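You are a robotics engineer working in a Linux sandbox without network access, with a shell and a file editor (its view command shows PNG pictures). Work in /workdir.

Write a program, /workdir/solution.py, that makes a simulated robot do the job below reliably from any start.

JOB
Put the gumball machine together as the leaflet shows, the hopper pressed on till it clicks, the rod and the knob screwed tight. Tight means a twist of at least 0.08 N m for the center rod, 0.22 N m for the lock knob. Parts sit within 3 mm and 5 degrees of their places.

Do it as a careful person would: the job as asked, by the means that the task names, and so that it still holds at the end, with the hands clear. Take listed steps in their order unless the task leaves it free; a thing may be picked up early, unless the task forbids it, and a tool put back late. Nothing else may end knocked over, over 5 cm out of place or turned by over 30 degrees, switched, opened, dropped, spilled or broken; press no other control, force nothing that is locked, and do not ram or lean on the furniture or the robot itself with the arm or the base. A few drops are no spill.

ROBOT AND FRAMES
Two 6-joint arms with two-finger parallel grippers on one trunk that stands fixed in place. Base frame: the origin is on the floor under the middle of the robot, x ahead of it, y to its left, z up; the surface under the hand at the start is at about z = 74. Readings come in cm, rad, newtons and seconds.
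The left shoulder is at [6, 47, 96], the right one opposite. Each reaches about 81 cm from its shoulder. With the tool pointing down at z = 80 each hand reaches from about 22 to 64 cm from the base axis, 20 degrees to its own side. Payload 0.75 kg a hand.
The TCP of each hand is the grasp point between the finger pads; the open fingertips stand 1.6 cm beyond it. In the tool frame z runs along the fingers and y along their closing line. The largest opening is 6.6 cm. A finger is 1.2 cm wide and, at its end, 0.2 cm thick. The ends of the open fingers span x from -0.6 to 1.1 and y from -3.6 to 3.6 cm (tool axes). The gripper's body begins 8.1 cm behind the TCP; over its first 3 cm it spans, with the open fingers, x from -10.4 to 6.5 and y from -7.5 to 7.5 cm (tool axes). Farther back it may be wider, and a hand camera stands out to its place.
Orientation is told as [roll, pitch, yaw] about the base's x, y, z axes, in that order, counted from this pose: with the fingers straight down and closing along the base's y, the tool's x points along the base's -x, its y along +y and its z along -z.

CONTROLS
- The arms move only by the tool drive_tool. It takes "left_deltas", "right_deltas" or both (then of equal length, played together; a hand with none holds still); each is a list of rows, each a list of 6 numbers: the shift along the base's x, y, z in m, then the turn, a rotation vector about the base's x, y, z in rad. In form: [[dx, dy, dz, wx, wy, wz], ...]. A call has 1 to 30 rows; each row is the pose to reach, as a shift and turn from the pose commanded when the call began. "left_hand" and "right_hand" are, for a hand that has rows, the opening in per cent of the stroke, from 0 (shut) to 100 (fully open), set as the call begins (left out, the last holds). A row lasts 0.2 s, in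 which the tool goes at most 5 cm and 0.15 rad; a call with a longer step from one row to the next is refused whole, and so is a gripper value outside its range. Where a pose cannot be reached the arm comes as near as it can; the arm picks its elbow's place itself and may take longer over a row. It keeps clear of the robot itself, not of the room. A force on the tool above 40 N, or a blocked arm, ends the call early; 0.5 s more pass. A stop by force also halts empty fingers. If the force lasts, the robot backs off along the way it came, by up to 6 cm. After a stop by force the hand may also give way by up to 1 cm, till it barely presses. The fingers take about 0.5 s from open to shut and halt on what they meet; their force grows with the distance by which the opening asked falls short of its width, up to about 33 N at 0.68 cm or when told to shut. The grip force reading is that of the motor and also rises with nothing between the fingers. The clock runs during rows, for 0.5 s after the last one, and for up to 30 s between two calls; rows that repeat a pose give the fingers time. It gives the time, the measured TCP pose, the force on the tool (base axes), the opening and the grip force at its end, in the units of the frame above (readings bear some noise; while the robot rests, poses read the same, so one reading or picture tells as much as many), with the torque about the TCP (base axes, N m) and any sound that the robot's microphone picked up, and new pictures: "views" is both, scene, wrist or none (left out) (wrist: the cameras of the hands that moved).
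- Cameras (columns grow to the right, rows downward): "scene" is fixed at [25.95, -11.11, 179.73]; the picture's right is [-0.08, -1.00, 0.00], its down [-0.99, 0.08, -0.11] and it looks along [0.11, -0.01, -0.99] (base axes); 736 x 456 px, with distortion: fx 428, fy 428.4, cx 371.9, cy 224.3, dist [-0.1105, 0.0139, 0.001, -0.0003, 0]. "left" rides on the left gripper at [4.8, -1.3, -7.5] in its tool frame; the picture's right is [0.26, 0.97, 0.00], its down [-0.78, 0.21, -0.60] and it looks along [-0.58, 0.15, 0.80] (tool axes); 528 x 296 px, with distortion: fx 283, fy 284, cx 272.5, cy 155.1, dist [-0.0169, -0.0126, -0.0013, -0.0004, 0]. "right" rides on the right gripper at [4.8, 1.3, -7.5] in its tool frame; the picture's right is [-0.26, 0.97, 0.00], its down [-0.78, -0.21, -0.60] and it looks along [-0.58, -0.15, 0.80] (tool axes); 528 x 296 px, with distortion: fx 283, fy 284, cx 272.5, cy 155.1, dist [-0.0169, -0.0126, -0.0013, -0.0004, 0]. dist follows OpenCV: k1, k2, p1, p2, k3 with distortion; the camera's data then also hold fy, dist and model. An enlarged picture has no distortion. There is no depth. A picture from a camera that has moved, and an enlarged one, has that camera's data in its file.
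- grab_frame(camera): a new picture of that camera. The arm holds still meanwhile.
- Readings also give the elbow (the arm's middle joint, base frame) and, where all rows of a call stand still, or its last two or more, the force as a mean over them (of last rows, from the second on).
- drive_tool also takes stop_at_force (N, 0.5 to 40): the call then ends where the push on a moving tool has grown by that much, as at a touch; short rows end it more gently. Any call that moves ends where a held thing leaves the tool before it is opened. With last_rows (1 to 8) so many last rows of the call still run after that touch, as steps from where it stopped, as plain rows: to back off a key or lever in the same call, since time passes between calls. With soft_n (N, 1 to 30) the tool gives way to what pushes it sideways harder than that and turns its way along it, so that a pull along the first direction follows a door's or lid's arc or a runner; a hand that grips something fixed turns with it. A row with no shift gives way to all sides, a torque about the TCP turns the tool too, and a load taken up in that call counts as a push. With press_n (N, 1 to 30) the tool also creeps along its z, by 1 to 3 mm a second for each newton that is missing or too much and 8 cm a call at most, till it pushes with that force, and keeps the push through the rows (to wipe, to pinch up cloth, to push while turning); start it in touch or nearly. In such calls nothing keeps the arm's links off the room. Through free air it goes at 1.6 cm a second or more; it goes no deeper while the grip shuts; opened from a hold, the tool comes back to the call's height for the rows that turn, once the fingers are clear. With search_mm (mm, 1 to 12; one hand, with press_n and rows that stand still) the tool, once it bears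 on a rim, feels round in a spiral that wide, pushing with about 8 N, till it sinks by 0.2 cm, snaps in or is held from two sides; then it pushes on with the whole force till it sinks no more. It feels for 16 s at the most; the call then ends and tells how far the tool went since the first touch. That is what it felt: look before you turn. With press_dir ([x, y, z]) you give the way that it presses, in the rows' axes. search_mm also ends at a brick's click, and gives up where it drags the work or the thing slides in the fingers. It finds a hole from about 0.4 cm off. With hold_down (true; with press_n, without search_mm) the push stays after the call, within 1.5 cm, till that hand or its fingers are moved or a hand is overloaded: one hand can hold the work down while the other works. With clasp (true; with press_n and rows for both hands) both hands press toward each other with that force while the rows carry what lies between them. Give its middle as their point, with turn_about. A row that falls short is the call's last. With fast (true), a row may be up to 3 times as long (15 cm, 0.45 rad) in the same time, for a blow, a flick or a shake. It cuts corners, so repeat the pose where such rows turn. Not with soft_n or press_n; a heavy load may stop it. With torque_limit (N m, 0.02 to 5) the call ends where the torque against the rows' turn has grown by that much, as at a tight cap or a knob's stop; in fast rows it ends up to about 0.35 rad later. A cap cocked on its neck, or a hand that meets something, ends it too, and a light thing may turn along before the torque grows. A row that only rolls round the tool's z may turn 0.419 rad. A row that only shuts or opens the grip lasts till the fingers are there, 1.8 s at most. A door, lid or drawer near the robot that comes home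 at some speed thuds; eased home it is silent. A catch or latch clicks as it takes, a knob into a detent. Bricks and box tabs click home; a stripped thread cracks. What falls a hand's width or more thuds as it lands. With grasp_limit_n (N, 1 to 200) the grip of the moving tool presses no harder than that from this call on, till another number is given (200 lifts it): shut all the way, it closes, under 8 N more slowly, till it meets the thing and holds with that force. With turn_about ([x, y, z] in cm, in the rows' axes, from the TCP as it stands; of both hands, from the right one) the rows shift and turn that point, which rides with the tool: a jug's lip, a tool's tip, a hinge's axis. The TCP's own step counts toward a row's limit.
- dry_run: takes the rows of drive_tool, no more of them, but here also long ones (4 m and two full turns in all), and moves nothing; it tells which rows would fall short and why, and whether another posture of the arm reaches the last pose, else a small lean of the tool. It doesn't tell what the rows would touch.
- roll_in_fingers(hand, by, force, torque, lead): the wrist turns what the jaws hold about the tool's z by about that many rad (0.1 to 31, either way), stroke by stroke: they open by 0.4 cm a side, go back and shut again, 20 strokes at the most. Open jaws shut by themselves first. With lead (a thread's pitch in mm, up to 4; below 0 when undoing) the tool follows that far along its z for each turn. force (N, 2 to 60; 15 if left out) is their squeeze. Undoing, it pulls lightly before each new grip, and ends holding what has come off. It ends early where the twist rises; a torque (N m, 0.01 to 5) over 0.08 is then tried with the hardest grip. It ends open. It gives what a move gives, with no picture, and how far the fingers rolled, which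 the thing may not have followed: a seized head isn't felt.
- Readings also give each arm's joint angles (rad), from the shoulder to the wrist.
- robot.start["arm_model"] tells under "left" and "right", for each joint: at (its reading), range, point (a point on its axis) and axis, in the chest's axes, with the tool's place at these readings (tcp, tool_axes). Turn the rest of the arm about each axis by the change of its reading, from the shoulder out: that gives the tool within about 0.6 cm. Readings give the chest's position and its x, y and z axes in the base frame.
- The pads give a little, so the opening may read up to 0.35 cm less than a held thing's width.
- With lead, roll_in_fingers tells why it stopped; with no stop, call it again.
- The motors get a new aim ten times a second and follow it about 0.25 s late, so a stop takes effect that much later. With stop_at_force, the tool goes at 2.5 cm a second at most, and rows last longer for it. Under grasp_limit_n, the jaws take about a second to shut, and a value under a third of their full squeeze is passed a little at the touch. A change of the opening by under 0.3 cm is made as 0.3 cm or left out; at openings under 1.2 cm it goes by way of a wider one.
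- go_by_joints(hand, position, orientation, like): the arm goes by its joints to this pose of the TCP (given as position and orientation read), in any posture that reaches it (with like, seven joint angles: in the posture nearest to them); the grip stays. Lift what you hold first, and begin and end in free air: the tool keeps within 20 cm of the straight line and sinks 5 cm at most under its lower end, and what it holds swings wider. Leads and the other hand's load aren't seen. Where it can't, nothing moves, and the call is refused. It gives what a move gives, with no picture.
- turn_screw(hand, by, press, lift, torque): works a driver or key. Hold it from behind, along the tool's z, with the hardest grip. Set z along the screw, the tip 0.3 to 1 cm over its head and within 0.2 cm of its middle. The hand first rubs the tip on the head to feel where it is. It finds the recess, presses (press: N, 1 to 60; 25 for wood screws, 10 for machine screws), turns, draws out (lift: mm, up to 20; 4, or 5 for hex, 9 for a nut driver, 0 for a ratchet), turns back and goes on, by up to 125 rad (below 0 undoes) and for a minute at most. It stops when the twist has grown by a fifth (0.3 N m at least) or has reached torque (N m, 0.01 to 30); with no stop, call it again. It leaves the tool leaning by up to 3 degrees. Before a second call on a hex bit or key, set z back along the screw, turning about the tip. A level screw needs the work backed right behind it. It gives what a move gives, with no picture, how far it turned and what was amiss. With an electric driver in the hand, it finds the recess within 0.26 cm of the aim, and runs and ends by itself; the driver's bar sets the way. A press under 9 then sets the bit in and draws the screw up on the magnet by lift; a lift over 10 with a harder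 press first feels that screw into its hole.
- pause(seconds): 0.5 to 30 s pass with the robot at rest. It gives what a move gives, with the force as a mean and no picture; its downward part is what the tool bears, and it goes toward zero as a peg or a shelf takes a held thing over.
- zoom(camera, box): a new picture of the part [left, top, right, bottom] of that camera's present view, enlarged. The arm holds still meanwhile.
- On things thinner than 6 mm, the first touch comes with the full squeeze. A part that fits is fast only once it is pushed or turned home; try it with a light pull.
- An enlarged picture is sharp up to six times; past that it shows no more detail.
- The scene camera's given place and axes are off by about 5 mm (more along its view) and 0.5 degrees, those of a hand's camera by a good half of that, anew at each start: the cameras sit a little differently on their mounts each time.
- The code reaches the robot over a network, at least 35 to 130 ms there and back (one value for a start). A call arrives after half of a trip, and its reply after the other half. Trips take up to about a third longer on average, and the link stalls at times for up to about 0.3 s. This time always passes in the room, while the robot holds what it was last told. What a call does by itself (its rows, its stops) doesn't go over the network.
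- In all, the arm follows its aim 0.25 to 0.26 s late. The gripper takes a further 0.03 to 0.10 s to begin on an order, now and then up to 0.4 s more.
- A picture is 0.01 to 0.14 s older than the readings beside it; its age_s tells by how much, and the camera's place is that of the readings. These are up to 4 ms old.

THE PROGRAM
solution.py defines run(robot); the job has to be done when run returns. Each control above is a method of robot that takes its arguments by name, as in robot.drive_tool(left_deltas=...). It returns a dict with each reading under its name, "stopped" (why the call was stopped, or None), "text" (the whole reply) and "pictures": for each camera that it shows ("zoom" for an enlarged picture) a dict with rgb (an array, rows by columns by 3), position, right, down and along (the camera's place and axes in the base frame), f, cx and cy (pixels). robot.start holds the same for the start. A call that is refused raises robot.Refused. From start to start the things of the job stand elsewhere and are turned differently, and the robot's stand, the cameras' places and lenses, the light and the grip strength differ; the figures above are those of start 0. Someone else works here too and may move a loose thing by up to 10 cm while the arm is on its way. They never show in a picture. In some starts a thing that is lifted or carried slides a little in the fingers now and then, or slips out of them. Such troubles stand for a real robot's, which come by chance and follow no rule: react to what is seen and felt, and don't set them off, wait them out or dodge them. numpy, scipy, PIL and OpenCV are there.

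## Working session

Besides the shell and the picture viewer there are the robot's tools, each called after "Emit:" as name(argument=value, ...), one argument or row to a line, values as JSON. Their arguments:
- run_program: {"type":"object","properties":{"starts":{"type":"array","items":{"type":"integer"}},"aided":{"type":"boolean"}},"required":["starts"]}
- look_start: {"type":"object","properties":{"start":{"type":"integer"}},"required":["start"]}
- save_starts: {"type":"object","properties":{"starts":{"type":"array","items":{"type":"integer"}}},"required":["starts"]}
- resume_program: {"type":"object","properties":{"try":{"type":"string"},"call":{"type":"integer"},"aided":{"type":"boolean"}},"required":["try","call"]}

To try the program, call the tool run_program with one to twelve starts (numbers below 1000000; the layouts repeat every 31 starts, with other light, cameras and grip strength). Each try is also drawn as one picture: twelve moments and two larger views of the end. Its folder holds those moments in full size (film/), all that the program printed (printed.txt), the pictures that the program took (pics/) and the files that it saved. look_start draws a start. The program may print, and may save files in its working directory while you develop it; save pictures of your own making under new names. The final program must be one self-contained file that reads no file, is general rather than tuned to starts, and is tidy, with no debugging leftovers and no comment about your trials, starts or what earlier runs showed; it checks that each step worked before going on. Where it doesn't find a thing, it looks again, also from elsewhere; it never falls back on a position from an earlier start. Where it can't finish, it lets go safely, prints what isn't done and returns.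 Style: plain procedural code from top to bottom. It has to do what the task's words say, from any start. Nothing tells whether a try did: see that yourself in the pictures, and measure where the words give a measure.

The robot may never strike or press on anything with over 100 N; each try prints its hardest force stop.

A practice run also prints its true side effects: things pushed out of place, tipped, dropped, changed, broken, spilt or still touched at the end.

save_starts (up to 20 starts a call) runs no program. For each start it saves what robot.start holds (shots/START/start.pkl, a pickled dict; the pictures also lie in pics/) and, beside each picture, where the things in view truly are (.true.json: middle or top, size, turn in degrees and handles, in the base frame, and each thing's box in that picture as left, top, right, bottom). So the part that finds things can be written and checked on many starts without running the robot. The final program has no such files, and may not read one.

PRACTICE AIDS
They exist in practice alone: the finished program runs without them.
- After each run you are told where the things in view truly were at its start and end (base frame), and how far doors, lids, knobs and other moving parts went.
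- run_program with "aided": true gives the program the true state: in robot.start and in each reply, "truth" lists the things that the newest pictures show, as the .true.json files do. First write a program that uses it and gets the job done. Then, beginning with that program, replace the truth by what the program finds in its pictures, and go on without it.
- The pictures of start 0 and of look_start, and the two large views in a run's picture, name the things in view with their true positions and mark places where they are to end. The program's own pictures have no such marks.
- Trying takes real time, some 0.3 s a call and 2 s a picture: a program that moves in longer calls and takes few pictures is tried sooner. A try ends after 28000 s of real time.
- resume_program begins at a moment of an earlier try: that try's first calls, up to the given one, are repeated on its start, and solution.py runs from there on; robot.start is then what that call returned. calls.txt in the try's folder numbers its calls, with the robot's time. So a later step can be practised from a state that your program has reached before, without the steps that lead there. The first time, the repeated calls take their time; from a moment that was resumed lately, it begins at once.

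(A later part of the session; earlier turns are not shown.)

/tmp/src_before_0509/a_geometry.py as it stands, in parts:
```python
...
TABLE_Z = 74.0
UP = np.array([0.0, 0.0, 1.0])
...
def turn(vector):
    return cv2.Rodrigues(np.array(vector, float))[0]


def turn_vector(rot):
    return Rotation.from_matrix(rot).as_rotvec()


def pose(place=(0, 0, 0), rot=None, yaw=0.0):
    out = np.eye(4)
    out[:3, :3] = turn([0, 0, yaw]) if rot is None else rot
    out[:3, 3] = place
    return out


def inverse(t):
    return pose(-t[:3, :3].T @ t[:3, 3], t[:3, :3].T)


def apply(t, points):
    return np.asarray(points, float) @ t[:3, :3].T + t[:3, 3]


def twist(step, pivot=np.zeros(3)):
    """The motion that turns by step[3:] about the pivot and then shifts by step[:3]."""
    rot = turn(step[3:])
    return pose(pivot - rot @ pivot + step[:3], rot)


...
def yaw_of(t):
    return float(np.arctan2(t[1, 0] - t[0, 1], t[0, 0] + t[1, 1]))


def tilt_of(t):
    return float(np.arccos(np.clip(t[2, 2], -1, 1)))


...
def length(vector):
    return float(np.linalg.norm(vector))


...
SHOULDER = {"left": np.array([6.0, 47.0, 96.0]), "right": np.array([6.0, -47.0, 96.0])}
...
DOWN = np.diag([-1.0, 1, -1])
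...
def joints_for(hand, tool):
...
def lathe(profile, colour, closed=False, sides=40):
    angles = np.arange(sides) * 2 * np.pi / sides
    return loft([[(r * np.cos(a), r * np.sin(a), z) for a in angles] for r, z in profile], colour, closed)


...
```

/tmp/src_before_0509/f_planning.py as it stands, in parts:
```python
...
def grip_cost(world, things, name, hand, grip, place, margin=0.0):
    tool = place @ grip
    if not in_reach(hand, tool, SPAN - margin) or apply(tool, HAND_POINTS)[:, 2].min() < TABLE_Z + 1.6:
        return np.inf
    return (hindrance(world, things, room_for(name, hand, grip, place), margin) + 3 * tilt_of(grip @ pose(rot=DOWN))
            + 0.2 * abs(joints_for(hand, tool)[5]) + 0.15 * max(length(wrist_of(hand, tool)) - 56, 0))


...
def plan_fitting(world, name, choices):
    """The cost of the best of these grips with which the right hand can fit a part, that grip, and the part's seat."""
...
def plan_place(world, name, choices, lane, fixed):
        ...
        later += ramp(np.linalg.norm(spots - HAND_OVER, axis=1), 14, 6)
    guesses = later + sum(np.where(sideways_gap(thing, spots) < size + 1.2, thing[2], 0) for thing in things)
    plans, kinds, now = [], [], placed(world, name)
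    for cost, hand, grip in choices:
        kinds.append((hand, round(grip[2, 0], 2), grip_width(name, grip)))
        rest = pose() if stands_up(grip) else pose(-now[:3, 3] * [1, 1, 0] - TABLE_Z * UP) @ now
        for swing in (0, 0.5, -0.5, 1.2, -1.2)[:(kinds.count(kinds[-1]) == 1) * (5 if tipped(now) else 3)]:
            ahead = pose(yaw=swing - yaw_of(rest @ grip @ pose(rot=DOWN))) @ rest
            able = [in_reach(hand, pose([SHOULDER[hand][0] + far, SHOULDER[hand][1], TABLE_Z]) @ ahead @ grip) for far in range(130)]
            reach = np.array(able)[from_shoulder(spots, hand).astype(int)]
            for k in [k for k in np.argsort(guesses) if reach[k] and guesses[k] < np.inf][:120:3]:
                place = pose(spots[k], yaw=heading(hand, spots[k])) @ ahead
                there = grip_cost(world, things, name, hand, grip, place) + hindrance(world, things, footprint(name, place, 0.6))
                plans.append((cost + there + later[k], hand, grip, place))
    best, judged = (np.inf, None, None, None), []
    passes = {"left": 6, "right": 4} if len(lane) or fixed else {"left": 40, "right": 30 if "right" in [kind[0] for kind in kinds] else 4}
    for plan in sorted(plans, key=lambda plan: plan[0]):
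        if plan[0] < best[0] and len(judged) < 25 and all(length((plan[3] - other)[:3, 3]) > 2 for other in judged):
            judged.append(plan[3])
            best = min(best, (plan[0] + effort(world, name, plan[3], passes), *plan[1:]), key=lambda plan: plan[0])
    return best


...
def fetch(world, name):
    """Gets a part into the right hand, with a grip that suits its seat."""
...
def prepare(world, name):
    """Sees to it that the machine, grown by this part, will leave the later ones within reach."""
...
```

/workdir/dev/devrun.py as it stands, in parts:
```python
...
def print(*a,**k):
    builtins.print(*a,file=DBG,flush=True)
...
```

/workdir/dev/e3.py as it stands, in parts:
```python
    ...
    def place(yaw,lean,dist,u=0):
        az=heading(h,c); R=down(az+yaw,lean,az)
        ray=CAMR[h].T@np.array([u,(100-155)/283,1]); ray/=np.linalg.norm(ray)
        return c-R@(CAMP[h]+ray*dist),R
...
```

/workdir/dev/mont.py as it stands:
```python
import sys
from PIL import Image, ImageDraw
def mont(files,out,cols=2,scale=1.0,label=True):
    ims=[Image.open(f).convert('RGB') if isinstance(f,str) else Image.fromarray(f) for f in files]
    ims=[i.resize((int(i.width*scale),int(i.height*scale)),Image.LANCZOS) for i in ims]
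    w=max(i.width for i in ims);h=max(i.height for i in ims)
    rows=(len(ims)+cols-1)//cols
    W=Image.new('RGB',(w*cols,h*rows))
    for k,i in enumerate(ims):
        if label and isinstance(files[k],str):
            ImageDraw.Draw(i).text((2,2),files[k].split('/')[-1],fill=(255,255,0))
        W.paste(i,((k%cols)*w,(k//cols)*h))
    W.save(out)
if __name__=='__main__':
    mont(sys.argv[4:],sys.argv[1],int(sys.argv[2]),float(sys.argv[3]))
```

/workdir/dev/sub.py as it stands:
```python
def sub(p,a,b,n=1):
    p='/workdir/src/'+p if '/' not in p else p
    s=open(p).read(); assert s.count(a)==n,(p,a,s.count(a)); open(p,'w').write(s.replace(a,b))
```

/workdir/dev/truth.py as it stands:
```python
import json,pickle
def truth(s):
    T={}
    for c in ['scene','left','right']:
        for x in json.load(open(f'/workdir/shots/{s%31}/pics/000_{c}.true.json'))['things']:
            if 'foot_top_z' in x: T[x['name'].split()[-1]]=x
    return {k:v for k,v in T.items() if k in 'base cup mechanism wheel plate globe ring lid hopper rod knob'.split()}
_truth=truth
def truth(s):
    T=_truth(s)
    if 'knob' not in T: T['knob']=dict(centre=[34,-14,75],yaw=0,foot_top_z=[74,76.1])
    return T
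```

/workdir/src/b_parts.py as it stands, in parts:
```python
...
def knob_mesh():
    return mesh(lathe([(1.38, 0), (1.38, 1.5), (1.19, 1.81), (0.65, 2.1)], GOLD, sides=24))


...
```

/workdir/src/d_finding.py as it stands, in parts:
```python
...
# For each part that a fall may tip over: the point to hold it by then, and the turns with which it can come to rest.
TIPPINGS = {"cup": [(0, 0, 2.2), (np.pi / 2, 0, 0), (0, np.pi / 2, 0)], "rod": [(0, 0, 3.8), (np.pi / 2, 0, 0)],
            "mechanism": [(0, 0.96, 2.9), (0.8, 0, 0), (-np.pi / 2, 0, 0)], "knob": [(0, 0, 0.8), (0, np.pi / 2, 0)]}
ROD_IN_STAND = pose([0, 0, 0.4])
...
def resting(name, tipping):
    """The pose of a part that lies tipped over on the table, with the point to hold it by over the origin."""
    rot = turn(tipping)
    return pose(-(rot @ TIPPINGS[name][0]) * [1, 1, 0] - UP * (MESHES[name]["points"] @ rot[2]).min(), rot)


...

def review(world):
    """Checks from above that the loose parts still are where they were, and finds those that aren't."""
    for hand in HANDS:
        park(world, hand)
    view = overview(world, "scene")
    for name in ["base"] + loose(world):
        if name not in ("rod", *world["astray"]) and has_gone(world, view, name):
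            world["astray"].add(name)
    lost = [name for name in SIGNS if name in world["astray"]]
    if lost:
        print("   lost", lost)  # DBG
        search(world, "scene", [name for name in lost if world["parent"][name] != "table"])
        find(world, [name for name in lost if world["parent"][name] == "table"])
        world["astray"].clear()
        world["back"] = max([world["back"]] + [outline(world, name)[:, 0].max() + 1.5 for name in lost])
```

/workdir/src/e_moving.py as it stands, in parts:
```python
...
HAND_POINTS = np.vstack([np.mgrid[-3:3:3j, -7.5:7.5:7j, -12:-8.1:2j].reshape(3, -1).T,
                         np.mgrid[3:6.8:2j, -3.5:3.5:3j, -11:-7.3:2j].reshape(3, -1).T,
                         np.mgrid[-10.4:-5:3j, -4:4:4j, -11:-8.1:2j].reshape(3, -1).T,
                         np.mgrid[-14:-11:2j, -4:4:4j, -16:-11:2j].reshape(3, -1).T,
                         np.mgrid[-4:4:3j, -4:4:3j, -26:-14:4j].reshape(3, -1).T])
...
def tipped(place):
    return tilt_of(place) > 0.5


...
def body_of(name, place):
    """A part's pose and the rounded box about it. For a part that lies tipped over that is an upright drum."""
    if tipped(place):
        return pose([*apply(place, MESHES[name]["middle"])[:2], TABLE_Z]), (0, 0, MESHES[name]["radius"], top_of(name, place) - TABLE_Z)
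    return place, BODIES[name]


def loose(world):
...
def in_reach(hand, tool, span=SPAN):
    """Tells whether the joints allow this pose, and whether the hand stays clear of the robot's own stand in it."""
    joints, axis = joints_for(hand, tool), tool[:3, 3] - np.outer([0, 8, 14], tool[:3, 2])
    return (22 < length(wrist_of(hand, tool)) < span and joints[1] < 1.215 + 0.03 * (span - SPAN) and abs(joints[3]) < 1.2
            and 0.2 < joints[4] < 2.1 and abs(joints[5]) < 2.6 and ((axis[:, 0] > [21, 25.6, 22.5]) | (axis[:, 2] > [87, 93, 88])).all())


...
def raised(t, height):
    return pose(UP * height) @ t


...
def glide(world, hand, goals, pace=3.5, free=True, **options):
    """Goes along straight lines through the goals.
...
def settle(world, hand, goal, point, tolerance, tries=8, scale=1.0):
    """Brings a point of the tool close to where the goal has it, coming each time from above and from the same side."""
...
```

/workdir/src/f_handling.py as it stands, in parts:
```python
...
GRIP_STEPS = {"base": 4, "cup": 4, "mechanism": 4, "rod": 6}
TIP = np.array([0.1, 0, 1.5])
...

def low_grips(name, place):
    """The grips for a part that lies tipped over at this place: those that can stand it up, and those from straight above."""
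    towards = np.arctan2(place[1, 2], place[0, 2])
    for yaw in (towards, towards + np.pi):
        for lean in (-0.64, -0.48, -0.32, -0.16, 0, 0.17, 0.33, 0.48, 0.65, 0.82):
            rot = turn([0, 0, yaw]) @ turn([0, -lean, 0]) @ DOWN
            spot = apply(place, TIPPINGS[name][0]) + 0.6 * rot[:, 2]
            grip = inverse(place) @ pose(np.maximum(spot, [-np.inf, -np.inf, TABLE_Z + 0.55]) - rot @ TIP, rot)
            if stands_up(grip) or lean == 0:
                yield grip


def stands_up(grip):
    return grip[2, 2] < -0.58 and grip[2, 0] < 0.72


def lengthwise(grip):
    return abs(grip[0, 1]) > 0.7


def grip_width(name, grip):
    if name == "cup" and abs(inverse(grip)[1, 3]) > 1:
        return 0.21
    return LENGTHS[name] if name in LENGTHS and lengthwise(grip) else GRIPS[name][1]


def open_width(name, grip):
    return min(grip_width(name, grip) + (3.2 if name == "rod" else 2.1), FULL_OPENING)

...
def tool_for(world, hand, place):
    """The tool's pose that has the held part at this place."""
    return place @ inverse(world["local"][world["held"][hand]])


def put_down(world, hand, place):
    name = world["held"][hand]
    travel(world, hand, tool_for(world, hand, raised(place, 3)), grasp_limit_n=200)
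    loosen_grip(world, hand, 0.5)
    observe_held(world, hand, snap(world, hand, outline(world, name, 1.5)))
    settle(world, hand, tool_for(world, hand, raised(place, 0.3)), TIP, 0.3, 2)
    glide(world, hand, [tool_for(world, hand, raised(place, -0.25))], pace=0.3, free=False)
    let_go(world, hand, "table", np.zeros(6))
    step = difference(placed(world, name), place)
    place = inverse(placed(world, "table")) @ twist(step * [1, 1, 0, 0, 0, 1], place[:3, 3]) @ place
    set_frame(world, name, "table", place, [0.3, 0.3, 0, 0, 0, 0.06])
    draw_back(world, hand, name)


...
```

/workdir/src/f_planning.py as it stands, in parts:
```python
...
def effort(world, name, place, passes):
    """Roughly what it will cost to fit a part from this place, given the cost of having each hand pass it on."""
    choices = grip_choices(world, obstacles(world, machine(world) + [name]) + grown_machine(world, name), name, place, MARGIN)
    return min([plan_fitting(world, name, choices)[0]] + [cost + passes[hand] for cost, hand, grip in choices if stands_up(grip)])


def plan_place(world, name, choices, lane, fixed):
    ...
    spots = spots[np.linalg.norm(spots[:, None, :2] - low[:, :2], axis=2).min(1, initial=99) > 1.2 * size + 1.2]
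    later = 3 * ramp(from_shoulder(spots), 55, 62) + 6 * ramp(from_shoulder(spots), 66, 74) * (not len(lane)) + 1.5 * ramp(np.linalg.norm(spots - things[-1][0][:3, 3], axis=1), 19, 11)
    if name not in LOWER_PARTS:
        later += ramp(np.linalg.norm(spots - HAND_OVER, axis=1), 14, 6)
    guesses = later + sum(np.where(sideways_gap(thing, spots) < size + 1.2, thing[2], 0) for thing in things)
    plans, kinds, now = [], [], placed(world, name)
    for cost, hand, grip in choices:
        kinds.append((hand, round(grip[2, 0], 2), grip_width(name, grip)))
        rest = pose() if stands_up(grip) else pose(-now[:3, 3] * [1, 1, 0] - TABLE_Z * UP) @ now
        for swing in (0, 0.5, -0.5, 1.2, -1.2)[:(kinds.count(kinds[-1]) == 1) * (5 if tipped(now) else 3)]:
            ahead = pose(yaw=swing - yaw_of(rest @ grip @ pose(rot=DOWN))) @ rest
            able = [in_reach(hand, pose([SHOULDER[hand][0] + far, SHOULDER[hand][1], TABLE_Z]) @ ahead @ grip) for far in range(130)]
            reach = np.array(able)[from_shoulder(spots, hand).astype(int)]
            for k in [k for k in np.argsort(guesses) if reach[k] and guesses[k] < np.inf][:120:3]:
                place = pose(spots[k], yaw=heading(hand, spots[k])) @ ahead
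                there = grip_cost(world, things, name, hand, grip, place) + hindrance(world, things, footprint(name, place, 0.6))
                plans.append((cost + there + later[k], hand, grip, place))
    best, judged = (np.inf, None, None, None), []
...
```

View /tmp/a.png

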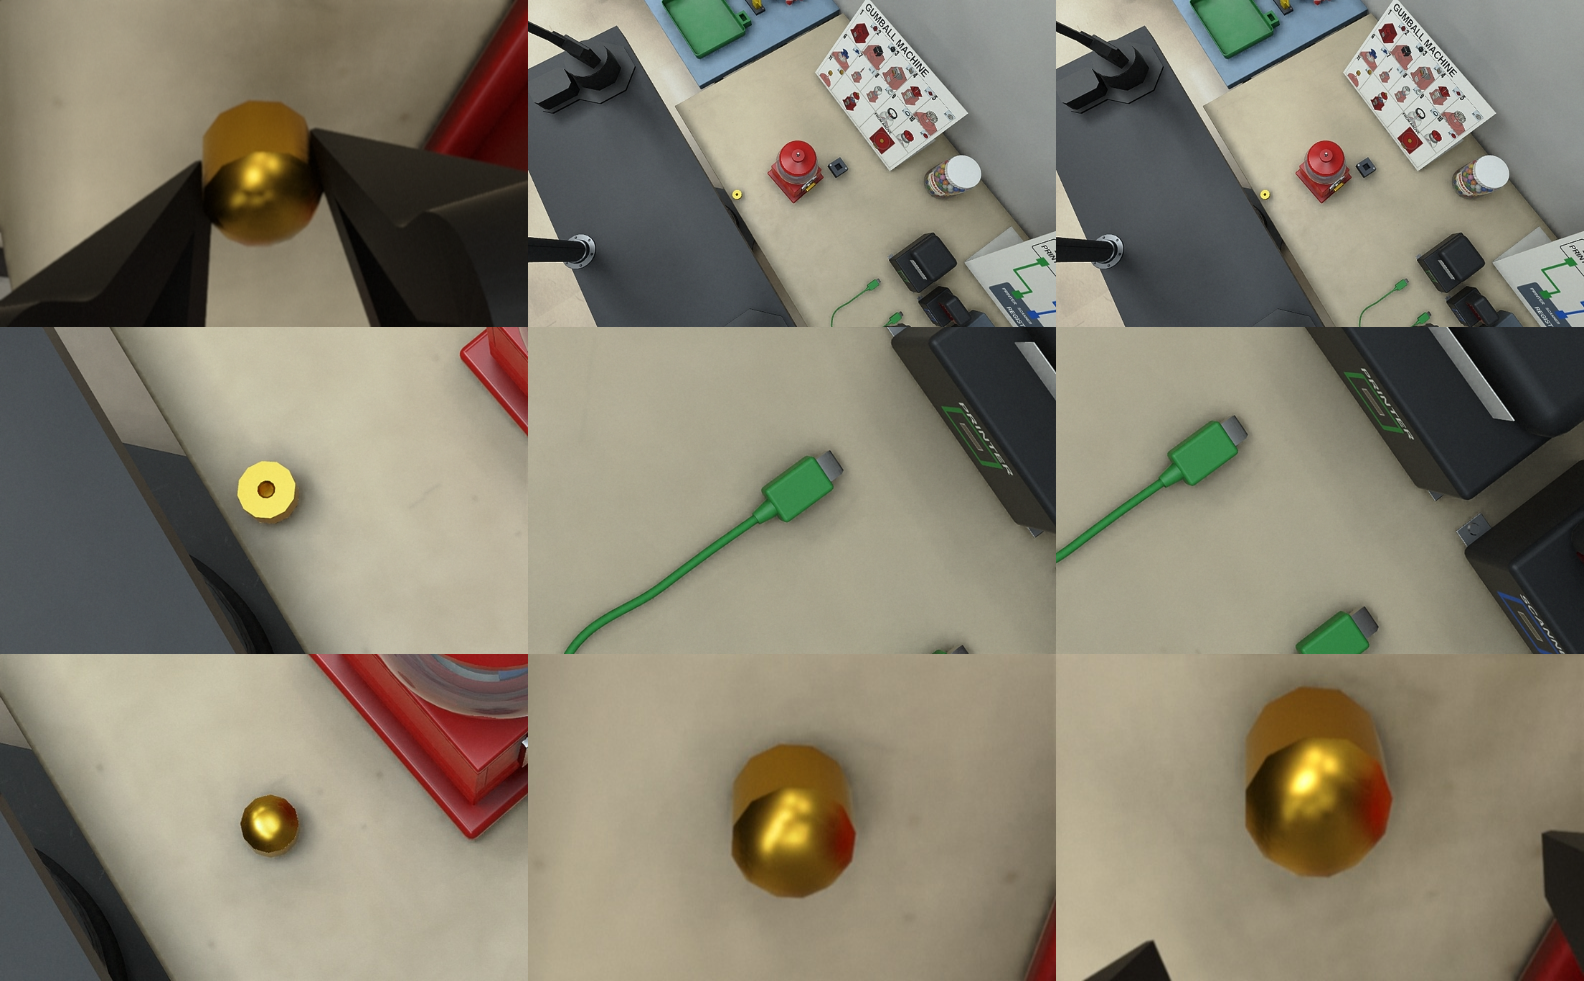

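```bash
cd /workdir; cat dev/tipsim.py dev/plansim.py dev/ps.sh dev/x19.py
```

```text
from plansim import *
import plansim
def tsim(s,target,k):
    w=layout(s); log=[]; rod=placed(w,'rod')[:3,3]; rg=np.random.default_rng(s*7+k)
    mark_out(w,~((GRID[...,1]<rod[1]-32)&(GRID[...,0]<rod[0]-9))&~((GRID[...,1]<rod[1]-28)&(GRID[...,0]>rod[0]-5)))
    load.print=lambda *a:None; st={'done':False}
    def pick_(w,name,hand,grip):
        view_pose(w,hand,name,yaw_of(placed(w,name)@grip@pose(rot=DOWN)))
        if name==target and not st['done']:
            st['done']=True; R=resting(name,TIPPINGS[name][k]); p=placed(w,name)[:3,3]*[1,1,0]
            for i in range(500):
                T=pose(p+np.r_[rg.normal(size=2)*(2+i/50+3*(name=='rod')),0],yaw=rg.uniform(0,6.3))@R
                P=apply(pose(74*UP)@T,MESHES[name]['points']); P=np.vstack([P,(P+P.mean(0))/2,P.mean(0)])
                if min(gap_to(t,P) for t in obstacles(w,[name]))>.3: break
            set_frame(w,name,'table',T,np.zeros(6)); log.append('|TIP %s %d|'%(T[:2,3].round(),np.degrees(np.arctan2(T[1,2],T[0,2])))); raise Trouble('slip')
        w['held'][hand]=name; w['g']=(hand[0],round(np.degrees(-np.arcsin(grip[2,0]))))
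    def put_(w,hand,place):
        n=w['held'].pop(hand); set_frame(w,n,'table',pose(-74*UP)@place,np.zeros(6)); log.append('%s>%s%d'%(n[:2],*w['g']))
    def slide_(w,hand,grip,shift):
        w['local']['base']=pose(shift)@w['local']['base']
    load.pick=pick_; load.put_down=put_; load.slide_base=slide_; load.review=lambda w:None
    try:
        for name in SEATS:
            try: prepare(w,name); fetch(w,name)
            except Trouble as t:
                if str(t)!='slip': raise
                log=log[-1:]; prepare(w,name); fetch(w,name)
            w['held'].clear()
            S=seat_pose(w,name); host=SEATS[name][0]
            set_frame(w,name,host,inverse(placed(w,host))@S,np.zeros(6))
            if name==target: log.append('fit%d'%w['g'][1]); break
    except Trouble as t: log.append('TROUBLE %s'%t)
    return log
if __name__=='__main__':
    for s in eval(sys.argv[3]):
        t=time.time(); log=tsim(s,sys.argv[1],int(sys.argv[2])); builtins.print(s,' '.join(log),'%ds'%(time.time()-t),flush=True)
from load import *
import load,builtins
REL={'hopper':(-24,6,10,45,67),'lid':(-27,-13,-26,-3,70),'cup':(-29,5,-8,43,68),'mechanism':(-29,4,8,42,67),'ring':(-30,-4,-15,36,70),'knob':(-30,9,-5,33,69),'plate':(-28,10,8,43,70),'wheel':(-31,8,-6,42,73),'base':(-22,0,1,22,64),'globe':(-11,6,-23,-11,63)}
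import os; SEED=int(os.environ.get("SEED",0))
def layout(s):
    w=world_of(s%31)
    if s<31: return w
    rg=np.random.default_rng(s); rod=placed(w,'rod')[:3,3]
    for n in REL: del w['local'][n]
    for n in ['base','globe','hopper','lid','ring','wheel','plate','cup','mechanism','knob']:
        for k in range(2000):
            a,b,c,d,f=REL[n]; T=pose([rod[0]+rg.uniform(a,b),rod[1]+rg.uniform(c,d),74],yaw=rg.uniform(0,6.3)); F=footprint(n,T)
            if min(from_shoulder(T[:3,3],h) for h in HANDS)<f and F[:,0].min()>max(rod[0]-35,21) and F[:,0].max()<rod[0]+11.5 and min(sideways_gap(t,F).min() for t in obstacles(w))>2: break
        set_frame(w,n,'table',pose(-74*UP)@T,np.zeros(6))
    return w
def sim(s,verbose=False):
    w=layout(s); log=[]; rod=placed(w,'rod')[:3,3]
    mark_out(w,~((GRID[...,1]<rod[1]-32)&(GRID[...,0]<rod[0]-9))&~((GRID[...,1]<rod[1]-28)&(GRID[...,0]>rod[0]-5)))
    load.print=builtins.print if verbose else lambda *a:None
    def pick_(w,name,hand,grip):
        view_pose(w,hand,name,yaw_of(placed(w,name)@grip@pose(rot=DOWN)))
        w['held'][hand]=name; w['g']=(hand[0],round(np.degrees(tilt_of(grip@pose(rot=DOWN)))))
    def put_(w,hand,place):
        n=w['held'].pop(hand); set_frame(w,n,'table',pose(-74*UP)@place,np.zeros(6)); log.append('%s>%s%d'%(n[:2],*w['g']))
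    def slide_(w,hand,grip,shift):
        w['local']['base']=pose(shift)@w['local']['base']; log.append('S%s%.0f/%d'%(hand[0],length(shift),np.degrees(tilt_of(grip@pose(rot=DOWN)))))
    load.pick=pick_; load.put_down=put_; load.slide_base=slide_; load.review=lambda w:None
    rg=np.random.default_rng(s+SEED); last={}
    def jitter():
        c=rg.normal(size=2)*.3
        for n in BODIES:
            if w['parent'][n]=='table':
                d=np.r_[c+rg.normal(size=2)*.12,0]; w['local'][n]=pose(d-last.get(n,0))@w['local'][n]; last[n]=d
    try:
        for name in SEATS:
            jitter()
            prepare(w,name); fetch(w,name); w['held'].clear()
            if w['g'][1]: log.append('%s~%d'%(name[:2],w['g'][1]))
            S=seat_pose(w,name); host=SEATS[name][0]
            w['read']['right']=pose(S[:3,3]+5*UP,DOWN); yy=[yaw_of(watch_pose(w,S[:3,3]+UP*SEATS[name][3],y)@pose(rot=DOWN)) for y in (FROM_SIDE,FROM_FRONT)]
            if name in ('cup','knob'): log.append('(%d)'%np.degrees(yy[1]-yy[0]))
            set_frame(w,name,host,inverse(placed(w,host))@S,np.zeros(6))
    except Trouble as t: log.append('TROUBLE %s: %s'%(name,t))
    return log,w
if __name__=='__main__':
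    for s in eval(sys.argv[1]):
        t=time.time(); log,w=sim(s,len(sys.argv)>2); builtins.print(s,' '.join(log),placed(w,'base')[:2,3].round(),'%ds'%(time.time()-t),flush=True)
#!/bin/bash
cd /workdir; export OMP_NUM_THREADS=1 OPENBLAS_NUM_THREADS=1
dev/py dev/plansim.py "range($1,$2,2)" > /tmp/o0 2>&1 & dev/py dev/plansim.py "range($1+1,$2,2)" > /tmp/o1 2>&1; wait; cat /tmp/o0 /tmp/o1 | sort -n
import glob
def find_cp(robot,pats):
    s=robot.start
    for pat in pats:
        for p in glob.glob(pat):
            w=pickle.load(open(p,'rb'))[0]
            if np.allclose(w['reply']['right_position'],s['right_position'],atol=.2) and abs(w['reply']['clock']-s['clock'])<3: return p
def main(robot):
    p=find_cp(robot,['/workdir/runs/048_start7/cp_*.pkl','/workdir/runs/048_start13/cp_*.pkl','/workdir/runs/048_start30/cp_*.pkl'])
    say(p); world=restore(robot,p)
    name=re.search(r'cp_([a-z]+)',p)[1]
    if p.endswith('_held.pkl'):
        # drop it on purpose so that it lands tipped
        P=world['taken from']; spot=P[:3,3]*[1,1,0]+[0,0,74]
        tip={'mechanism':[-.9,0,0],'cup':[0,1.0,0],'rod':[0,.5,0],'knob':[0,.9,0]}[name]
        if name=='rod': spot=np.array([36.,2,74])
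        T=pose(spot+UP*2.2,P[:3,:3]@turn(tip))
        if name in('rod','knob'): T=pose(spot+UP*2,turn([0,0,heading('right',spot)+.8])@turn([0,-tip[1],0])@turn([0,0,-yaw_of(inverse(world['local'][name])@pose(rot=DOWN))]))
        try: glide(world,'right',[tool_for(world,'right',T)]) if name!='rod' else travel(world,'right',tool_for(world,'right',T)); set_fingers(world,'right',FULL_OPENING,6)
        except Trouble as e: say(e)
        world['held'].clear(); hang(world,name,'table')
        glide(world,'right',[raised(placed(world,'right'),12)])
    world['astray'].add(name)
    try:
        todo=[name]; assemble(world,todo); say('done')
    except Trouble as e: say('T',e)
    clear_hands(world)
```

```bash
cd /workdir; cat > /tmp/e.py <<'E'
from sub import sub
sub('b_parts.py','lathe([(1.38, 0), (1.38, 1.5)','lathe([(0.4, 0.8), (0.4, 0), (1.38, 0), (1.38, 1.5)')
sub('d_finding.py','''TIPPINGS = {"cup": [(0, 0, 2.2), (np.pi / 2, 0, 0), (0, np.pi / 2, 0)], "rod": [(0, 0, 3.8), (np.pi / 2, 0, 0)],
            "mechanism": [(0, 0.96, 2.9), (0.8, 0, 0), (-np.pi / 2, 0, 0)], "knob": [(0, 0, 0.8), (0, np.pi / 2, 0)]}''',
'''TIPPINGS = {"cup": [(0, 0, 2.2), (np.pi / 2, 0, 0), (0, np.pi / 2, 0), (np.pi, 0, 0)],
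            "mechanism": [(0, 0.96, 2.9), (0.8, 0, 0), (-np.pi / 2, 0, 0)], "rod": [(0, 0, 3.8), (np.pi / 2, 0, 0)],
            "knob": [(0, 0, 0.8), (0, np.pi / 2, 0), (np.pi, 0, 0)]}''')
sub('f_handling.py','''    """The grips for a part that lies tipped over at this place: those that can stand it up, and those from straight above."""
    towards = np.arctan2(place[1, 2], place[0, 2])
    for yaw in (towards, towards + np.pi):
''','''    """The grips for a part that lies tipped over at this place: those that help to right it, and those from straight above."""
    way, count = (place[:, 0], GRIP_STEPS.get(name, 12)) if upside_down(place) else (place[:, 2], 2)
    for yaw in np.arctan2(way[1], way[0]) + np.arange(count) * 2 * np.pi / count:
''')
sub('f_handling.py','''            if stands_up(grip) or lean == 0:
                yield grip

''','''            if stands_up(grip) or lean == 0 or lean < -0.6 and upside_down(place):
                yield grip


def upside_down(place):
    return place[2, 2] < -0.9


def rest_with(name, grip, place):
    """How a grip can set down a part that it takes from this place: upright, turned onto its side, or as it lay."""
    if stands_up(grip):
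        return pose()
    tool = place @ grip
    return resting(name, turn_vector(turn(-1.42 * tool[:3, 1] * leaning(tool)) @ place[:3, :3]))


def leaning(tool):
    return tool[2, 2] > -0.99

''')
sub('f_planning.py','''        rest = pose() if stands_up(grip) else pose(-now[:3, 3] * [1, 1, 0] - TABLE_Z * UP) @ now
''','''        rest = rest_with(name, grip, now)
''')
sub('f_planning.py','''    return min([plan_fitting(world, name, choices)[0]] + [cost + passes[hand] for cost, hand, grip in choices if stands_up(grip)])
''','''    onward = [cost + passes[hand] for cost, hand, grip in choices if stands_up(grip) or leaning(place @ grip)]
    return min([plan_fitting(world, name, choices)[0]] + onward)
''')
sub('f_planning.py','''            review(world)
            world["stuck"].clear()
''','''            if tipped(place):
                world["astray"].add(name)
            review(world)
            world["stuck"].clear()
''')
E
dev/py /tmp/e.py
python3 - <<'E'
p='/workdir/dev/tipsim.py'; s=open(p).read()
s=s.replace("""        n=w['held'].pop(hand); set_frame""","""        n=w['held'].pop(hand); w['astray'].clear()
        if .05<abs(place[2,2])<.3: a=np.cross(place[:3,2],UP); place=pose(apply(place,TIPPINGS[n][0])*[1,1,0]+74*UP)@resting(n,turn_vector(turn(-a/length(a)*np.arcsin(place[2,2]))@place[:3,:3]))
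        set_frame""")
s=s.replace("log.append('%s>%s%d'%(n[:2],*w['g']))","log.append('%s>%s%d/%d'%(n[:2],*w['g'],np.degrees(tilt_of(place))))")
open(p,'w').write(s)
E
export OMP_NUM_THREADS=1 OPENBLAS_NUM_THREADS=1; (dev/py dev/tipsim.py knob 2 "range(0,16)" > /tmp/o0 2>&1 & dev/py dev/tipsim.py cup 3 "range(0,24)" > /tmp/o1 2>&1; wait); cat /tmp/o0 /tmp/o1
```

```text
Still running in the background as job /tmp/bash_jobs.1000/aed5fbaeb3a9 (pid 16490).
```

```bash
cat /tmp/o0 /tmp/o1
```

```text
0 |TIP [ 66. -13.] -156| TROUBLE the knob can't be brought within reach 16s
1 |TIP [55.  6.] 127| TROUBLE the knob can't be brought within reach 27s
2 |TIP [ 66. -18.] -56| TROUBLE the knob can't be brought within reach 21s
3 |TIP [ 65. -17.] -43| TROUBLE the knob can't be brought within reach 13s
4 |TIP [47.  9.] -56| TROUBLE the knob can't be brought within reach 24s
5 |TIP [59. 19.] -65| TROUBLE the knob can't be brought within reach 30s
6 |TIP [41.  8.] 56| TROUBLE the knob can't be brought within reach 23s
7 |TIP [ 41. -22.] 2| TROUBLE the knob can't be brought within reach 23s
8 |TIP [ 60. -14.] -2| TROUBLE the knob can't be brought within reach 19s
9 |TIP [28. -1.] 45| kn>r0/180 TROUBLE the knob can't be brought within reach 36s
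10 |TIP [39. -5.] -6| TROUBLE the knob can't be brought within reach 20s
11 |TIP [40.  8.] -116| TROUBLE the knob can't be brought within reach 38s
12 |TIP [31. -5.] 132| TROUBLE the knob can't be brought within reach 33s
13 |TIP [ 39. -25.] 75| TROUBLE the knob can't be brought within reach 30s
14 |TIP [39. -4.] 14| TROUBLE the knob can't be brought within reach 29s
15 |TIP [ 35. -18.] 91| kn>r0/180 cu>l0/0 me>l0/0 ho>l0/0 TROUBLE the knob can't be brought within reach 35s
0 |TIP [37. -2.] -160| cu>r0/180 cu>r0/180 cu>r0/180 cu>r0/180 cu>r0/180 cu>r0/180 TROUBLE the cup can't be brought within reach 25s
1 |TIP [30.  0.] -150| cu>l0/180 cu>r0/180 cu>r0/180 cu>r0/180 cu>r0/180 cu>r0/180 TROUBLE the cup can't be brought within reach 34s
2 |TIP [47. -0.] 111| ri>r0/0 TROUBLE the cup can't be brought within reach 39s
3 |TIP [ 36. -10.] 117| cu>r0/179 cu>r0/180 cu>r0/180 cu>r0/180 cu>r0/180 cu>r0/180 TROUBLE the cup can't be brought within reach 21s
4 |TIP [43. 19.] 152| cu>l0/180 cu>r0/180 cu>r0/180 cu>r0/179 cu>r0/180 cu>r0/180 TROUBLE the cup can't be brought within reach 25s
5 |TIP [34. 13.] -113| cu>l0/180 cu>l0/180 cu>l0/180 cu>l0/180 cu>l0/180 cu>l0/180 TROUBLE the cup can't be brought within reach 31s
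6 |TIP [29. -2.] -174| cu>r0/180 cu>l0/179 cu>l0/180 cu>l0/180 cu>l0/180 cu>l0/180 TROUBLE the cup can't be brought within reach 25s
7 |TIP [ 30. -19.] 97| cu>r0/180 cu>r0/180 cu>r0/180 cu>r0/180 cu>r0/180 cu>r0/180 TROUBLE the cup can't be brought within reach 24s
8 |TIP [34. -4.] -47| cu>r0/180 cu>r0/180 cu>r0/180 cu>r0/180 cu>r0/180 cu>r0/180 TROUBLE the cup can't be brought within reach 25s
9 |TIP [ 61. -10.] -63| TROUBLE the cup can't be brought within reach 29s
10 |TIP [29. -2.] 6| cu>r0/179 cu>r0/180 cu>r0/180 cu>r0/180 cu>r0/180 cu>r0/180 TROUBLE the cup can't be brought within reach 24s
11 |TIP [49. -5.] -9| TROUBLE the base can't be brought within reach 68s
12 |TIP [ 32. -18.] -27| cu>r0/180 cu>r0/180 cu>r0/180 cu>r0/180 cu>r0/180 cu>r0/180 TROUBLE the cup can't be brought within reach 30s
13 |TIP [52. 15.] 170| wh>r0/0 cu>l0/180 cu>r0/180 cu>r0/180 cu>r0/180 cu>r0/180 cu>r0/180 TROUBLE the cup can't be brought within reach 39s
14 |TIP [29. -9.] -166| cu>r0/180 cu>r0/180 cu>r0/180 cu>r0/180 cu>r0/180 cu>r0/180 TROUBLE the cup can't be brought within reach 34s
15 |TIP [36. 13.] -47| TROUBLE the cup can't be brought within reach 32s
16 |TIP [65.  6.] 106| TROUBLE the cup can't be brought within reach 16s
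17 |TIP [43. 23.] 46| cu>l0/179 cu>l0/179 cu>r0/179 cu>r0/180 cu>r0/180 cu>r0/180 TROUBLE the cup can't be brought within reach 21s
18 |TIP [42.  3.] -125| TROUBLE the cup can't be brought within reach 23s
```

```bash
cd /workdir; kill -- -$(cat /tmp/bash_jobs.1000/aed5fbaeb3a9/pid); cat > /tmp/t.py <<'E'
from load import *
for name,k in(('knob',2),('knob',1),('cup',3),('cup',1)):
  print(name,k)
  R=resting(name,TIPPINGS[name][k])
  for far in range(30,56,2):
    for ang in (.8,):
      p=SHOULDER['right']*[1,1,0]+far*np.array([np.cos(ang),np.sin(ang),0])+74*UP
      T=pose(p,yaw=ang+(np.pi/2 if (name,k)==('cup',1) else 0))@R; out=set()
      for g in low_grips(name,T):
        tool=T@g; ok=in_reach('right',tool); h=apply(tool,HAND_POINTS)[:,2].min()-74
        if ok and leaning(tool): out.add((round(float(-np.arcsin(tool[2,0])),2),round(float(h),1)))
      row=[]
      if upside_down(T):
        g=[g for g in low_grips(name,T) if leaning(T@g)][0]; rest=rest_with(name,g,T); ahead=pose(yaw=-yaw_of(rest@g@pose(rot=DOWN)))@rest
        tool=pose(p,yaw=ang)@ahead@g; row=[in_reach('right',tool),round(apply(tool,HAND_POINTS)[:,2].min()-74,1),round(float(-np.arcsin(tool[2,0])),2),joints_for('right',tool).round(2)]
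      print(far,out,row)
E
dev/py /tmp/t.py
```

```text
knob 2
30 {(-0.64, 2.2)} [False, np.float64(2.6), 0.78, array([0.8 , 0.46, 2.79, 3.14, 0.89, 3.14])]
32 {(-0.64, 2.2)} [False, np.float64(2.6), 0.78, array([ 0.8 ,  0.45,  2.73, -3.14,  0.82, -3.14])]
34 {(-0.64, 2.2)} [False, np.float64(2.6), 0.78, array([ 0.8 ,  0.45,  2.66, -3.14,  0.75, -3.14])]
36 {(-0.64, 2.2)} [np.False_, np.float64(2.6), 0.78, array([ 0.8 ,  0.46,  2.59, -3.14,  0.69, -3.14])]
38 {(-0.64, 2.2)} [np.False_, np.float64(2.6), 0.78, array([ 0.8 ,  0.47,  2.52, -3.14,  0.63,  3.14])]
40 {(-0.64, 2.2)} [np.False_, np.float64(2.6), 0.78, array([ 0.8 ,  0.48,  2.45, -3.14,  0.57,  3.14])]
42 {(-0.64, 2.2)} [np.False_, np.float64(2.6), 0.78, array([ 0.8 ,  0.5 ,  2.38,  3.14,  0.52, -3.14])]
44 {(-0.64, 2.2)} [np.False_, np.float64(2.6), 0.78, array([ 0.8 ,  0.52,  2.31,  3.14,  0.47, -3.14])]
46 {(-0.64, 2.2)} [np.False_, np.float64(2.6), 0.78, array([ 0.8 ,  0.55,  2.23,  3.14,  0.42, -3.14])]
48 {(-0.64, 2.2)} [np.False_, np.float64(2.6), 0.78, array([ 0.8 ,  0.58,  2.15, -3.14,  0.37,  3.14])]
50 {(-0.64, 2.2)} [np.False_, np.float64(2.6), 0.78, array([ 0.8 ,  0.61,  2.07, -3.14,  0.32,  3.14])]
52 {(-0.64, 2.2)} [np.False_, np.float64(2.6), 0.78, array([ 0.8 ,  0.64,  1.99, -3.14,  0.27,  3.14])]
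54 {(-0.64, 2.2)} [np.False_, np.float64(2.6), 0.78, array([ 0.8 ,  0.67,  1.91, -3.14,  0.22,  3.14])]
knob 1
30 {(-0.64, 2.3)} []
32 {(-0.64, 2.3)} []
34 {(-0.64, 2.3)} []
36 {(-0.64, 2.3)} []
38 {(-0.64, 2.3)} []
40 {(-0.64, 2.3)} []
42 {(-0.64, 2.3)} []
44 {(-0.64, 2.3)} []
46 {(-0.64, 2.3)} []
48 set() []
50 set() []
52 set() []
54 set() []
cup 3
30 {(-0.64, 2.5)} [False, np.float64(3.8), 0.78, array([ 0.8 ,  0.38,  2.81,  3.14,  0.83, -3.14])]
32 {(-0.64, 2.5)} [False, np.float64(3.8), 0.78, array([ 0.8 ,  0.38,  2.74, -3.14,  0.76, -3.14])]
34 {(-0.64, 2.5)} [False, np.float64(3.8), 0.78, array([ 0.8 ,  0.39,  2.67,  3.14,  0.7 , -3.14])]
36 {(-0.64, 2.5)} [False, np.float64(3.8), 0.78, array([ 0.8 ,  0.4 ,  2.6 , -3.14,  0.64, -3.14])]
38 {(-0.64, 2.5)} [np.False_, np.float64(3.8), 0.78, array([ 0.8 ,  0.41,  2.53,  3.14,  0.58, -3.14])]
40 {(-0.64, 2.5)} [np.False_, np.float64(3.8), 0.78, array([ 0.8 ,  0.43,  2.46,  3.14,  0.53, -3.14])]
42 {(-0.64, 2.5)} [np.False_, np.float64(3.8), 0.78, array([ 0.8 ,  0.45,  2.39,  3.14,  0.48, -3.14])]
44 {(-0.64, 2.5)} [np.False_, np.float64(3.8), 0.78, array([ 0.8 ,  0.48,  2.31, -3.14,  0.43,  3.14])]
46 {(-0.64, 2.5)} [np.False_, np.float64(3.8), 0.78, array([ 0.8 ,  0.51,  2.24,  3.14,  0.38, -3.14])]
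48 {(-0.64, 2.5)} [np.False_, np.float64(3.8), 0.78, array([ 0.8 ,  0.54,  2.16, -3.14,  0.34,  3.14])]
50 {(-0.64, 2.5)} [np.False_, np.float64(3.8), 0.78, array([ 0.8 ,  0.57,  2.08,  3.14,  0.29, -3.14])]
52 {(-0.64, 2.5)} [np.False_, np.float64(3.8), 0.78, array([ 0.8 ,  0.6 ,  2.  , -3.14,  0.24,  3.14])]
54 {(-0.64, 2.5)} [np.False_, np.float64(3.8), 0.78, array([ 0.8 ,  0.64,  1.91, -3.14,  0.19,  3.14])]
cup 1
30 {(-0.64, 3.3)} []
32 {(-0.64, 3.3)} []
34 {(-0.64, 3.3)} []
36 {(-0.64, 3.3)} []
38 {(-0.64, 3.3)} []
40 {(-0.64, 3.3)} []
42 {(-0.64, 3.3)} []
44 {(-0.64, 3.3)} []
46 {(-0.64, 3.3)} []
48 set() []
50 set() []
52 set() []
54 set() []
```

```bash
cd /workdir; cat > /tmp/t.py <<'E'
from load import *
st=pickle.load(open('/workdir/shots/0/start.pkl','rb')); print([j['range'] for j in st['arm_model']['right']['joints']] if 'joints' in st['arm_model']['right'] else st['arm_model']['right'])
for lean,z in ((-.64,75),(.78,75),(.93,76.5),(.93,97.5),(.93,102),(.75,102)):
  print('lean',lean,z)
  for sw in (0,.5,.9,1.2,1.5,1.8,2.1,2.4):
    row=''
    for far in range(28,76,2):
      ang=.8; p=SHOULDER['right']*[1,1,0]+far*np.array([np.cos(ang),np.sin(ang),0])+z*UP
      rot=turn([0,0,ang+sw])@turn([0,-lean,0])@DOWN; T=pose(p-rot@TIP,rot); j=joints_for('right',T)
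      row+='#' if in_reach('right',T) else '4' if abs(j[3])>1.2 else '5' if not .2<j[4]<2.1 else '6' if abs(j[5])>2.6 else '.'
    print('  ',sw,row)
E
dev/py /tmp/t.py | cut -c1-600
```

```text
{'at': [0.89204, 0.21904, 0.0, 1.4001, 0.00122, 1.53188, 0.88925], 'range': [[-3.05433, 3.05433], [-1.81514, 1.22173], [0.0, 0.0], [0.03491, 3.10669], [-3.05433, 3.05433], [-1.8326, 2.19911], [-3.05433, 3.05433]], 'point': [[6.0, -47.0, -4.8], [6.0, -47.0, 0.0], [6.0, -47.0, 0.0], [13.74, -37.4, 27.99], [26.28, -21.85, 27.02], [32.56, -14.08, 26.54], [32.48, -14.15, 16.07]], 'axis': [[0.0, 0.0, 1.0], [-0.7783, 0.6278, 0.0], [0.0, 0.0, 0.0], [-0.7783, 0.6278, 0.0], [0.6271, 0.7774, -0.0483], [-0.7783, 0.6279, 0.0012], [-0.0068, -0.0065, -1.0]], 'slides': [False, False, False, False, False, Fals
lean -0.64 75
   0 ##########55555555555555
   0.5 ##########.........55555
   0.9 .###########............
   1.2 ..###########...........
   1.5 ...############.........
   1.8 ....#############.......
   2.1 4444.##############.....
   2.4 44444444444#########....
lean 0.78 75
   0 444444444444444444555##.
   0.5 444444444444444444####..
   0.9 4444444444444#######....
   1.2 6666##############......
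   1.5 6666###########.........
   1.8 6666#########...........
   2.1 666666#####.............
   2.4 666666666#.5555555555555
lean 0.93 76.5
   0 444444444444444444444555
   0.5 444444444444444444444##.
   0.9 44444444444444444###....
   1.2 666666###########.......
   1.5 66666##########.........
   1.8 66666#######............
   2.1 666666####..............
   2.4 66666666#555555555555555
lean 0.93 97.5
   0 ..55555555555555########
   0.5 .###444444#############.
   0.9 ####################....
   1.2 #################.......
   1.5 ###############.........
   1.8 ############.55.........
   2.1 ########5555555555555555
   2.4 666#55555555555555555555
lean 0.93 102
   0 .######################.
   0.5 ######################..
   0.9 ###################.....
   1.2 #################.......
   1.5 ##############..........
   1.8 ############5555555.....
   2.1 ######555555555555555555
   2.4 555555555555555555555555
lean 0.75 102
   0 ######################..
   0.5 ####################....
   0.9 ##################......
   1.2 ################........
   1.5 ##############..........
   1.8 ############55555.......
   2.1 ########5555555555555555
   2.4 6###55555555555555555555
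```

```bash
cd /workdir; cat > /tmp/e.py <<'E'
from sub import sub
s=open('/workdir/src/f_handling.py').read()
a=s.index('def low_grips'); b=s.index('def stands_up')
s=s[:a]+'''def low_grips(name, place):
    """The poses, in a part's frame, in which a tool can hold it when it lies tipped over at this place."""
    way, count = (place[:, 0], GRIP_STEPS.get(name, 8)) if place[2, 2] < -0.9 else (place[:, 2], 2)
    for yaw in np.arctan2(way[1], way[0]) + np.arange(count) * 2 * np.pi / count:
        for lean in (-0.64, -0.48, -0.32, -0.16, 0, 0.17, 0.33, 0.48, 0.65, 0.82):
            rot = turn([0, 0, yaw]) @ turn([0, -lean, 0]) @ DOWN
            spot = apply(place, TIPPINGS[name][0]) + 0.6 * rot[:, 2]
            yield inverse(place) @ pose(np.maximum(spot, [-np.inf, -np.inf, TABLE_Z + 0.55]) - rot @ TIP, rot)


def rest_with(name, grip, place):
    """How a grip can set down a part that it takes from this place: upright, turned onto its side, or as it lay."""
    if stands_up(grip):
        return pose()
    return resting(name, turn_vector(turn(-np.pi / 2 * turns_over(grip, place) * (place @ grip)[:3, 1]) @ place[:3, :3]))


def eased(tool):
    """The tool, turned back a little about its tips if the hand would come too near the table."""
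    lacking = TABLE_Z + 1.7 - apply(tool, HAND_POINTS)[:, 2].min()
    return tool @ twist(np.array([0, 0, 0, 0, np.clip(lacking / 10, 0, 0.17) * (tool[2, 0] < 0), 0]), TIP)


def turns_over(grip, place):
    return place[2, 2] < -0.9 and (place @ grip)[2, 0] > 0.55


'''+s[b:]
open('/workdir/src/f_handling.py','w').write(s)
sub('f_handling.py','''    settle(world, hand, tool_for(world, hand, raised(place, 0.3)), TIP, 0.3, 2)
    glide(world, hand, [tool_for(world, hand, raised(place, -0.25))], pace=0.3, free=False)
''','''    tool = eased(tool_for(world, hand, place))
    settle(world, hand, raised(tool, 0.3), TIP, 0.3, 2)
    glide(world, hand, [raised(tool, -0.25)], pace=0.3, free=False)
''')
sub('f_planning.py','if stands_up(grip) or leaning(place @ grip)]','if stands_up(grip) or turns_over(grip, place)]')
sub('f_planning.py','''        rest = rest_with(name, grip, now)
''','''        rest = rest_with(name, grip, now)
        release = inverse(raised(rest, TABLE_Z)) @ eased(raised(rest @ grip, TABLE_Z))
''')
sub('f_planning.py','TABLE_Z]) @ ahead @ grip) for far','TABLE_Z]) @ ahead @ release) for far')
sub('f_planning.py','there = grip_cost(world, things, name, hand, grip, place) + hindrance','there = grip_cost(world, things, name, hand, release, place) + hindrance')
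sub('f_planning.py','len(judged) < 25 and all(length((plan[3] - other)[:3, 3]) > 2 for other in judged)','len(judged) < (100 if tipped(now) else 25) and all(length(((plan[3] - other) * [0, 0, 5, 1])) > 2 for other in judged)')
sub('f_planning.py','''            if tipped(place):
                world["astray"].add(name)
''','')
E
dev/py /tmp/e.py
python3 - <<'E'
p='/workdir/dev/tipsim.py'; s=open(p).read()
import re
s=re.sub(r"        if \.05<abs.*\n","",s)
s=s.replace("try: prepare(w,name); fetch(w,name)\n","try: prepare(w,name); fetch(w,name)\n")
open(p,'w').write(s)
E
export OMP_NUM_THREADS=1 OPENBLAS_NUM_THREADS=1; (timeout 500 dev/py dev/tipsim.py knob 2 "range(0,10)" > /tmp/o0 2>&1 & timeout 500 dev/py dev/tipsim.py cup 3 "range(0,12)" > /tmp/o1 2>&1; wait); cat /tmp/o0 /tmp/o1
```

```text
0 |TIP [ 66. -13.] -156| kn>r-47/180 kn>r37/90 fit53 22s
1 |TIP [55.  6.] 127| kn>l37/90 fit53 25s
2 |TIP [ 66. -18.] -56| kn>r-37/180 kn>r37/89 fit53 24s
3 |TIP [ 65. -17.] -43| TROUBLE the knob can't be brought within reach 11s
4 |TIP [47.  9.] -56| kn>r37/90 fit-43 22s
5 |TIP [59. 19.] -65| kn>l37/90 fit-43 30s
6 |TIP [41.  8.] 56| kn>r37/90 fit-43 23s
7 |TIP [ 41. -22.] 2| kn>r37/90 fit53 25s
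8 |TIP [ 60. -14.] -2| kn>r-37/180 kn>r37/89 fit-43 29s
9 |TIP [28. -1.] 45| kn>l37/90 fit53 34s
0 |TIP [37. -2.] -160| cu>l-47/180 cu>l-47/180 cu>l-47/180 cu>l-47/180 cu>l-47/180 cu>l-47/180 TROUBLE the cup can't be brought within reach 70s
1 |TIP [30.  0.] -150| cu>r-47/180 cu>r37/89 cu>r53/0 fit0 43s
2 |TIP [47. -0.] 111| cu>l-28/180 cu>l-47/180 cu>l-47/180 cu>l-47/180 cu>l-47/180 cu>l-47/180 TROUBLE the cup can't be brought within reach 71s
3 |TIP [ 36. -10.] 117| cu>r-28/180 cu>r37/89 cu>l-62/89 cu>l53/0 fit0 36s
4 |TIP [43. 19.] 152| cu>l-37/179 cu>r-19/179 cu>r37/90 cu>r-53/89 cu>r53/0 fit0 38s
5 |TIP [34. 13.] -113| cu>l37/90 cu>l53/0 fit0 32s
6 |TIP [29. -2.] -174| cu>l-28/180 cu>l37/90 cu>r53/0 fit0 32s
7 |TIP [ 30. -19.] 97| cu>r-28/180 cu>r28/180 cu>r-37/180 cu>r-37/180 cu>r-37/180 cu>r-37/180 TROUBLE the cup can't be brought within reach 47s
8 |TIP [34. -4.] -47| cu>r-47/180 cu>r37/89 cu>r53/0 fit0 44s
9 |TIP [ 61. -10.] -63| ro>r10/0 cu>r-28/180 cu>r-47/179 cu>r-47/180 cu>r-47/180 cu>r-47/180 cu>r-47/180 TROUBLE the cup can't be brought within reach 79s
```

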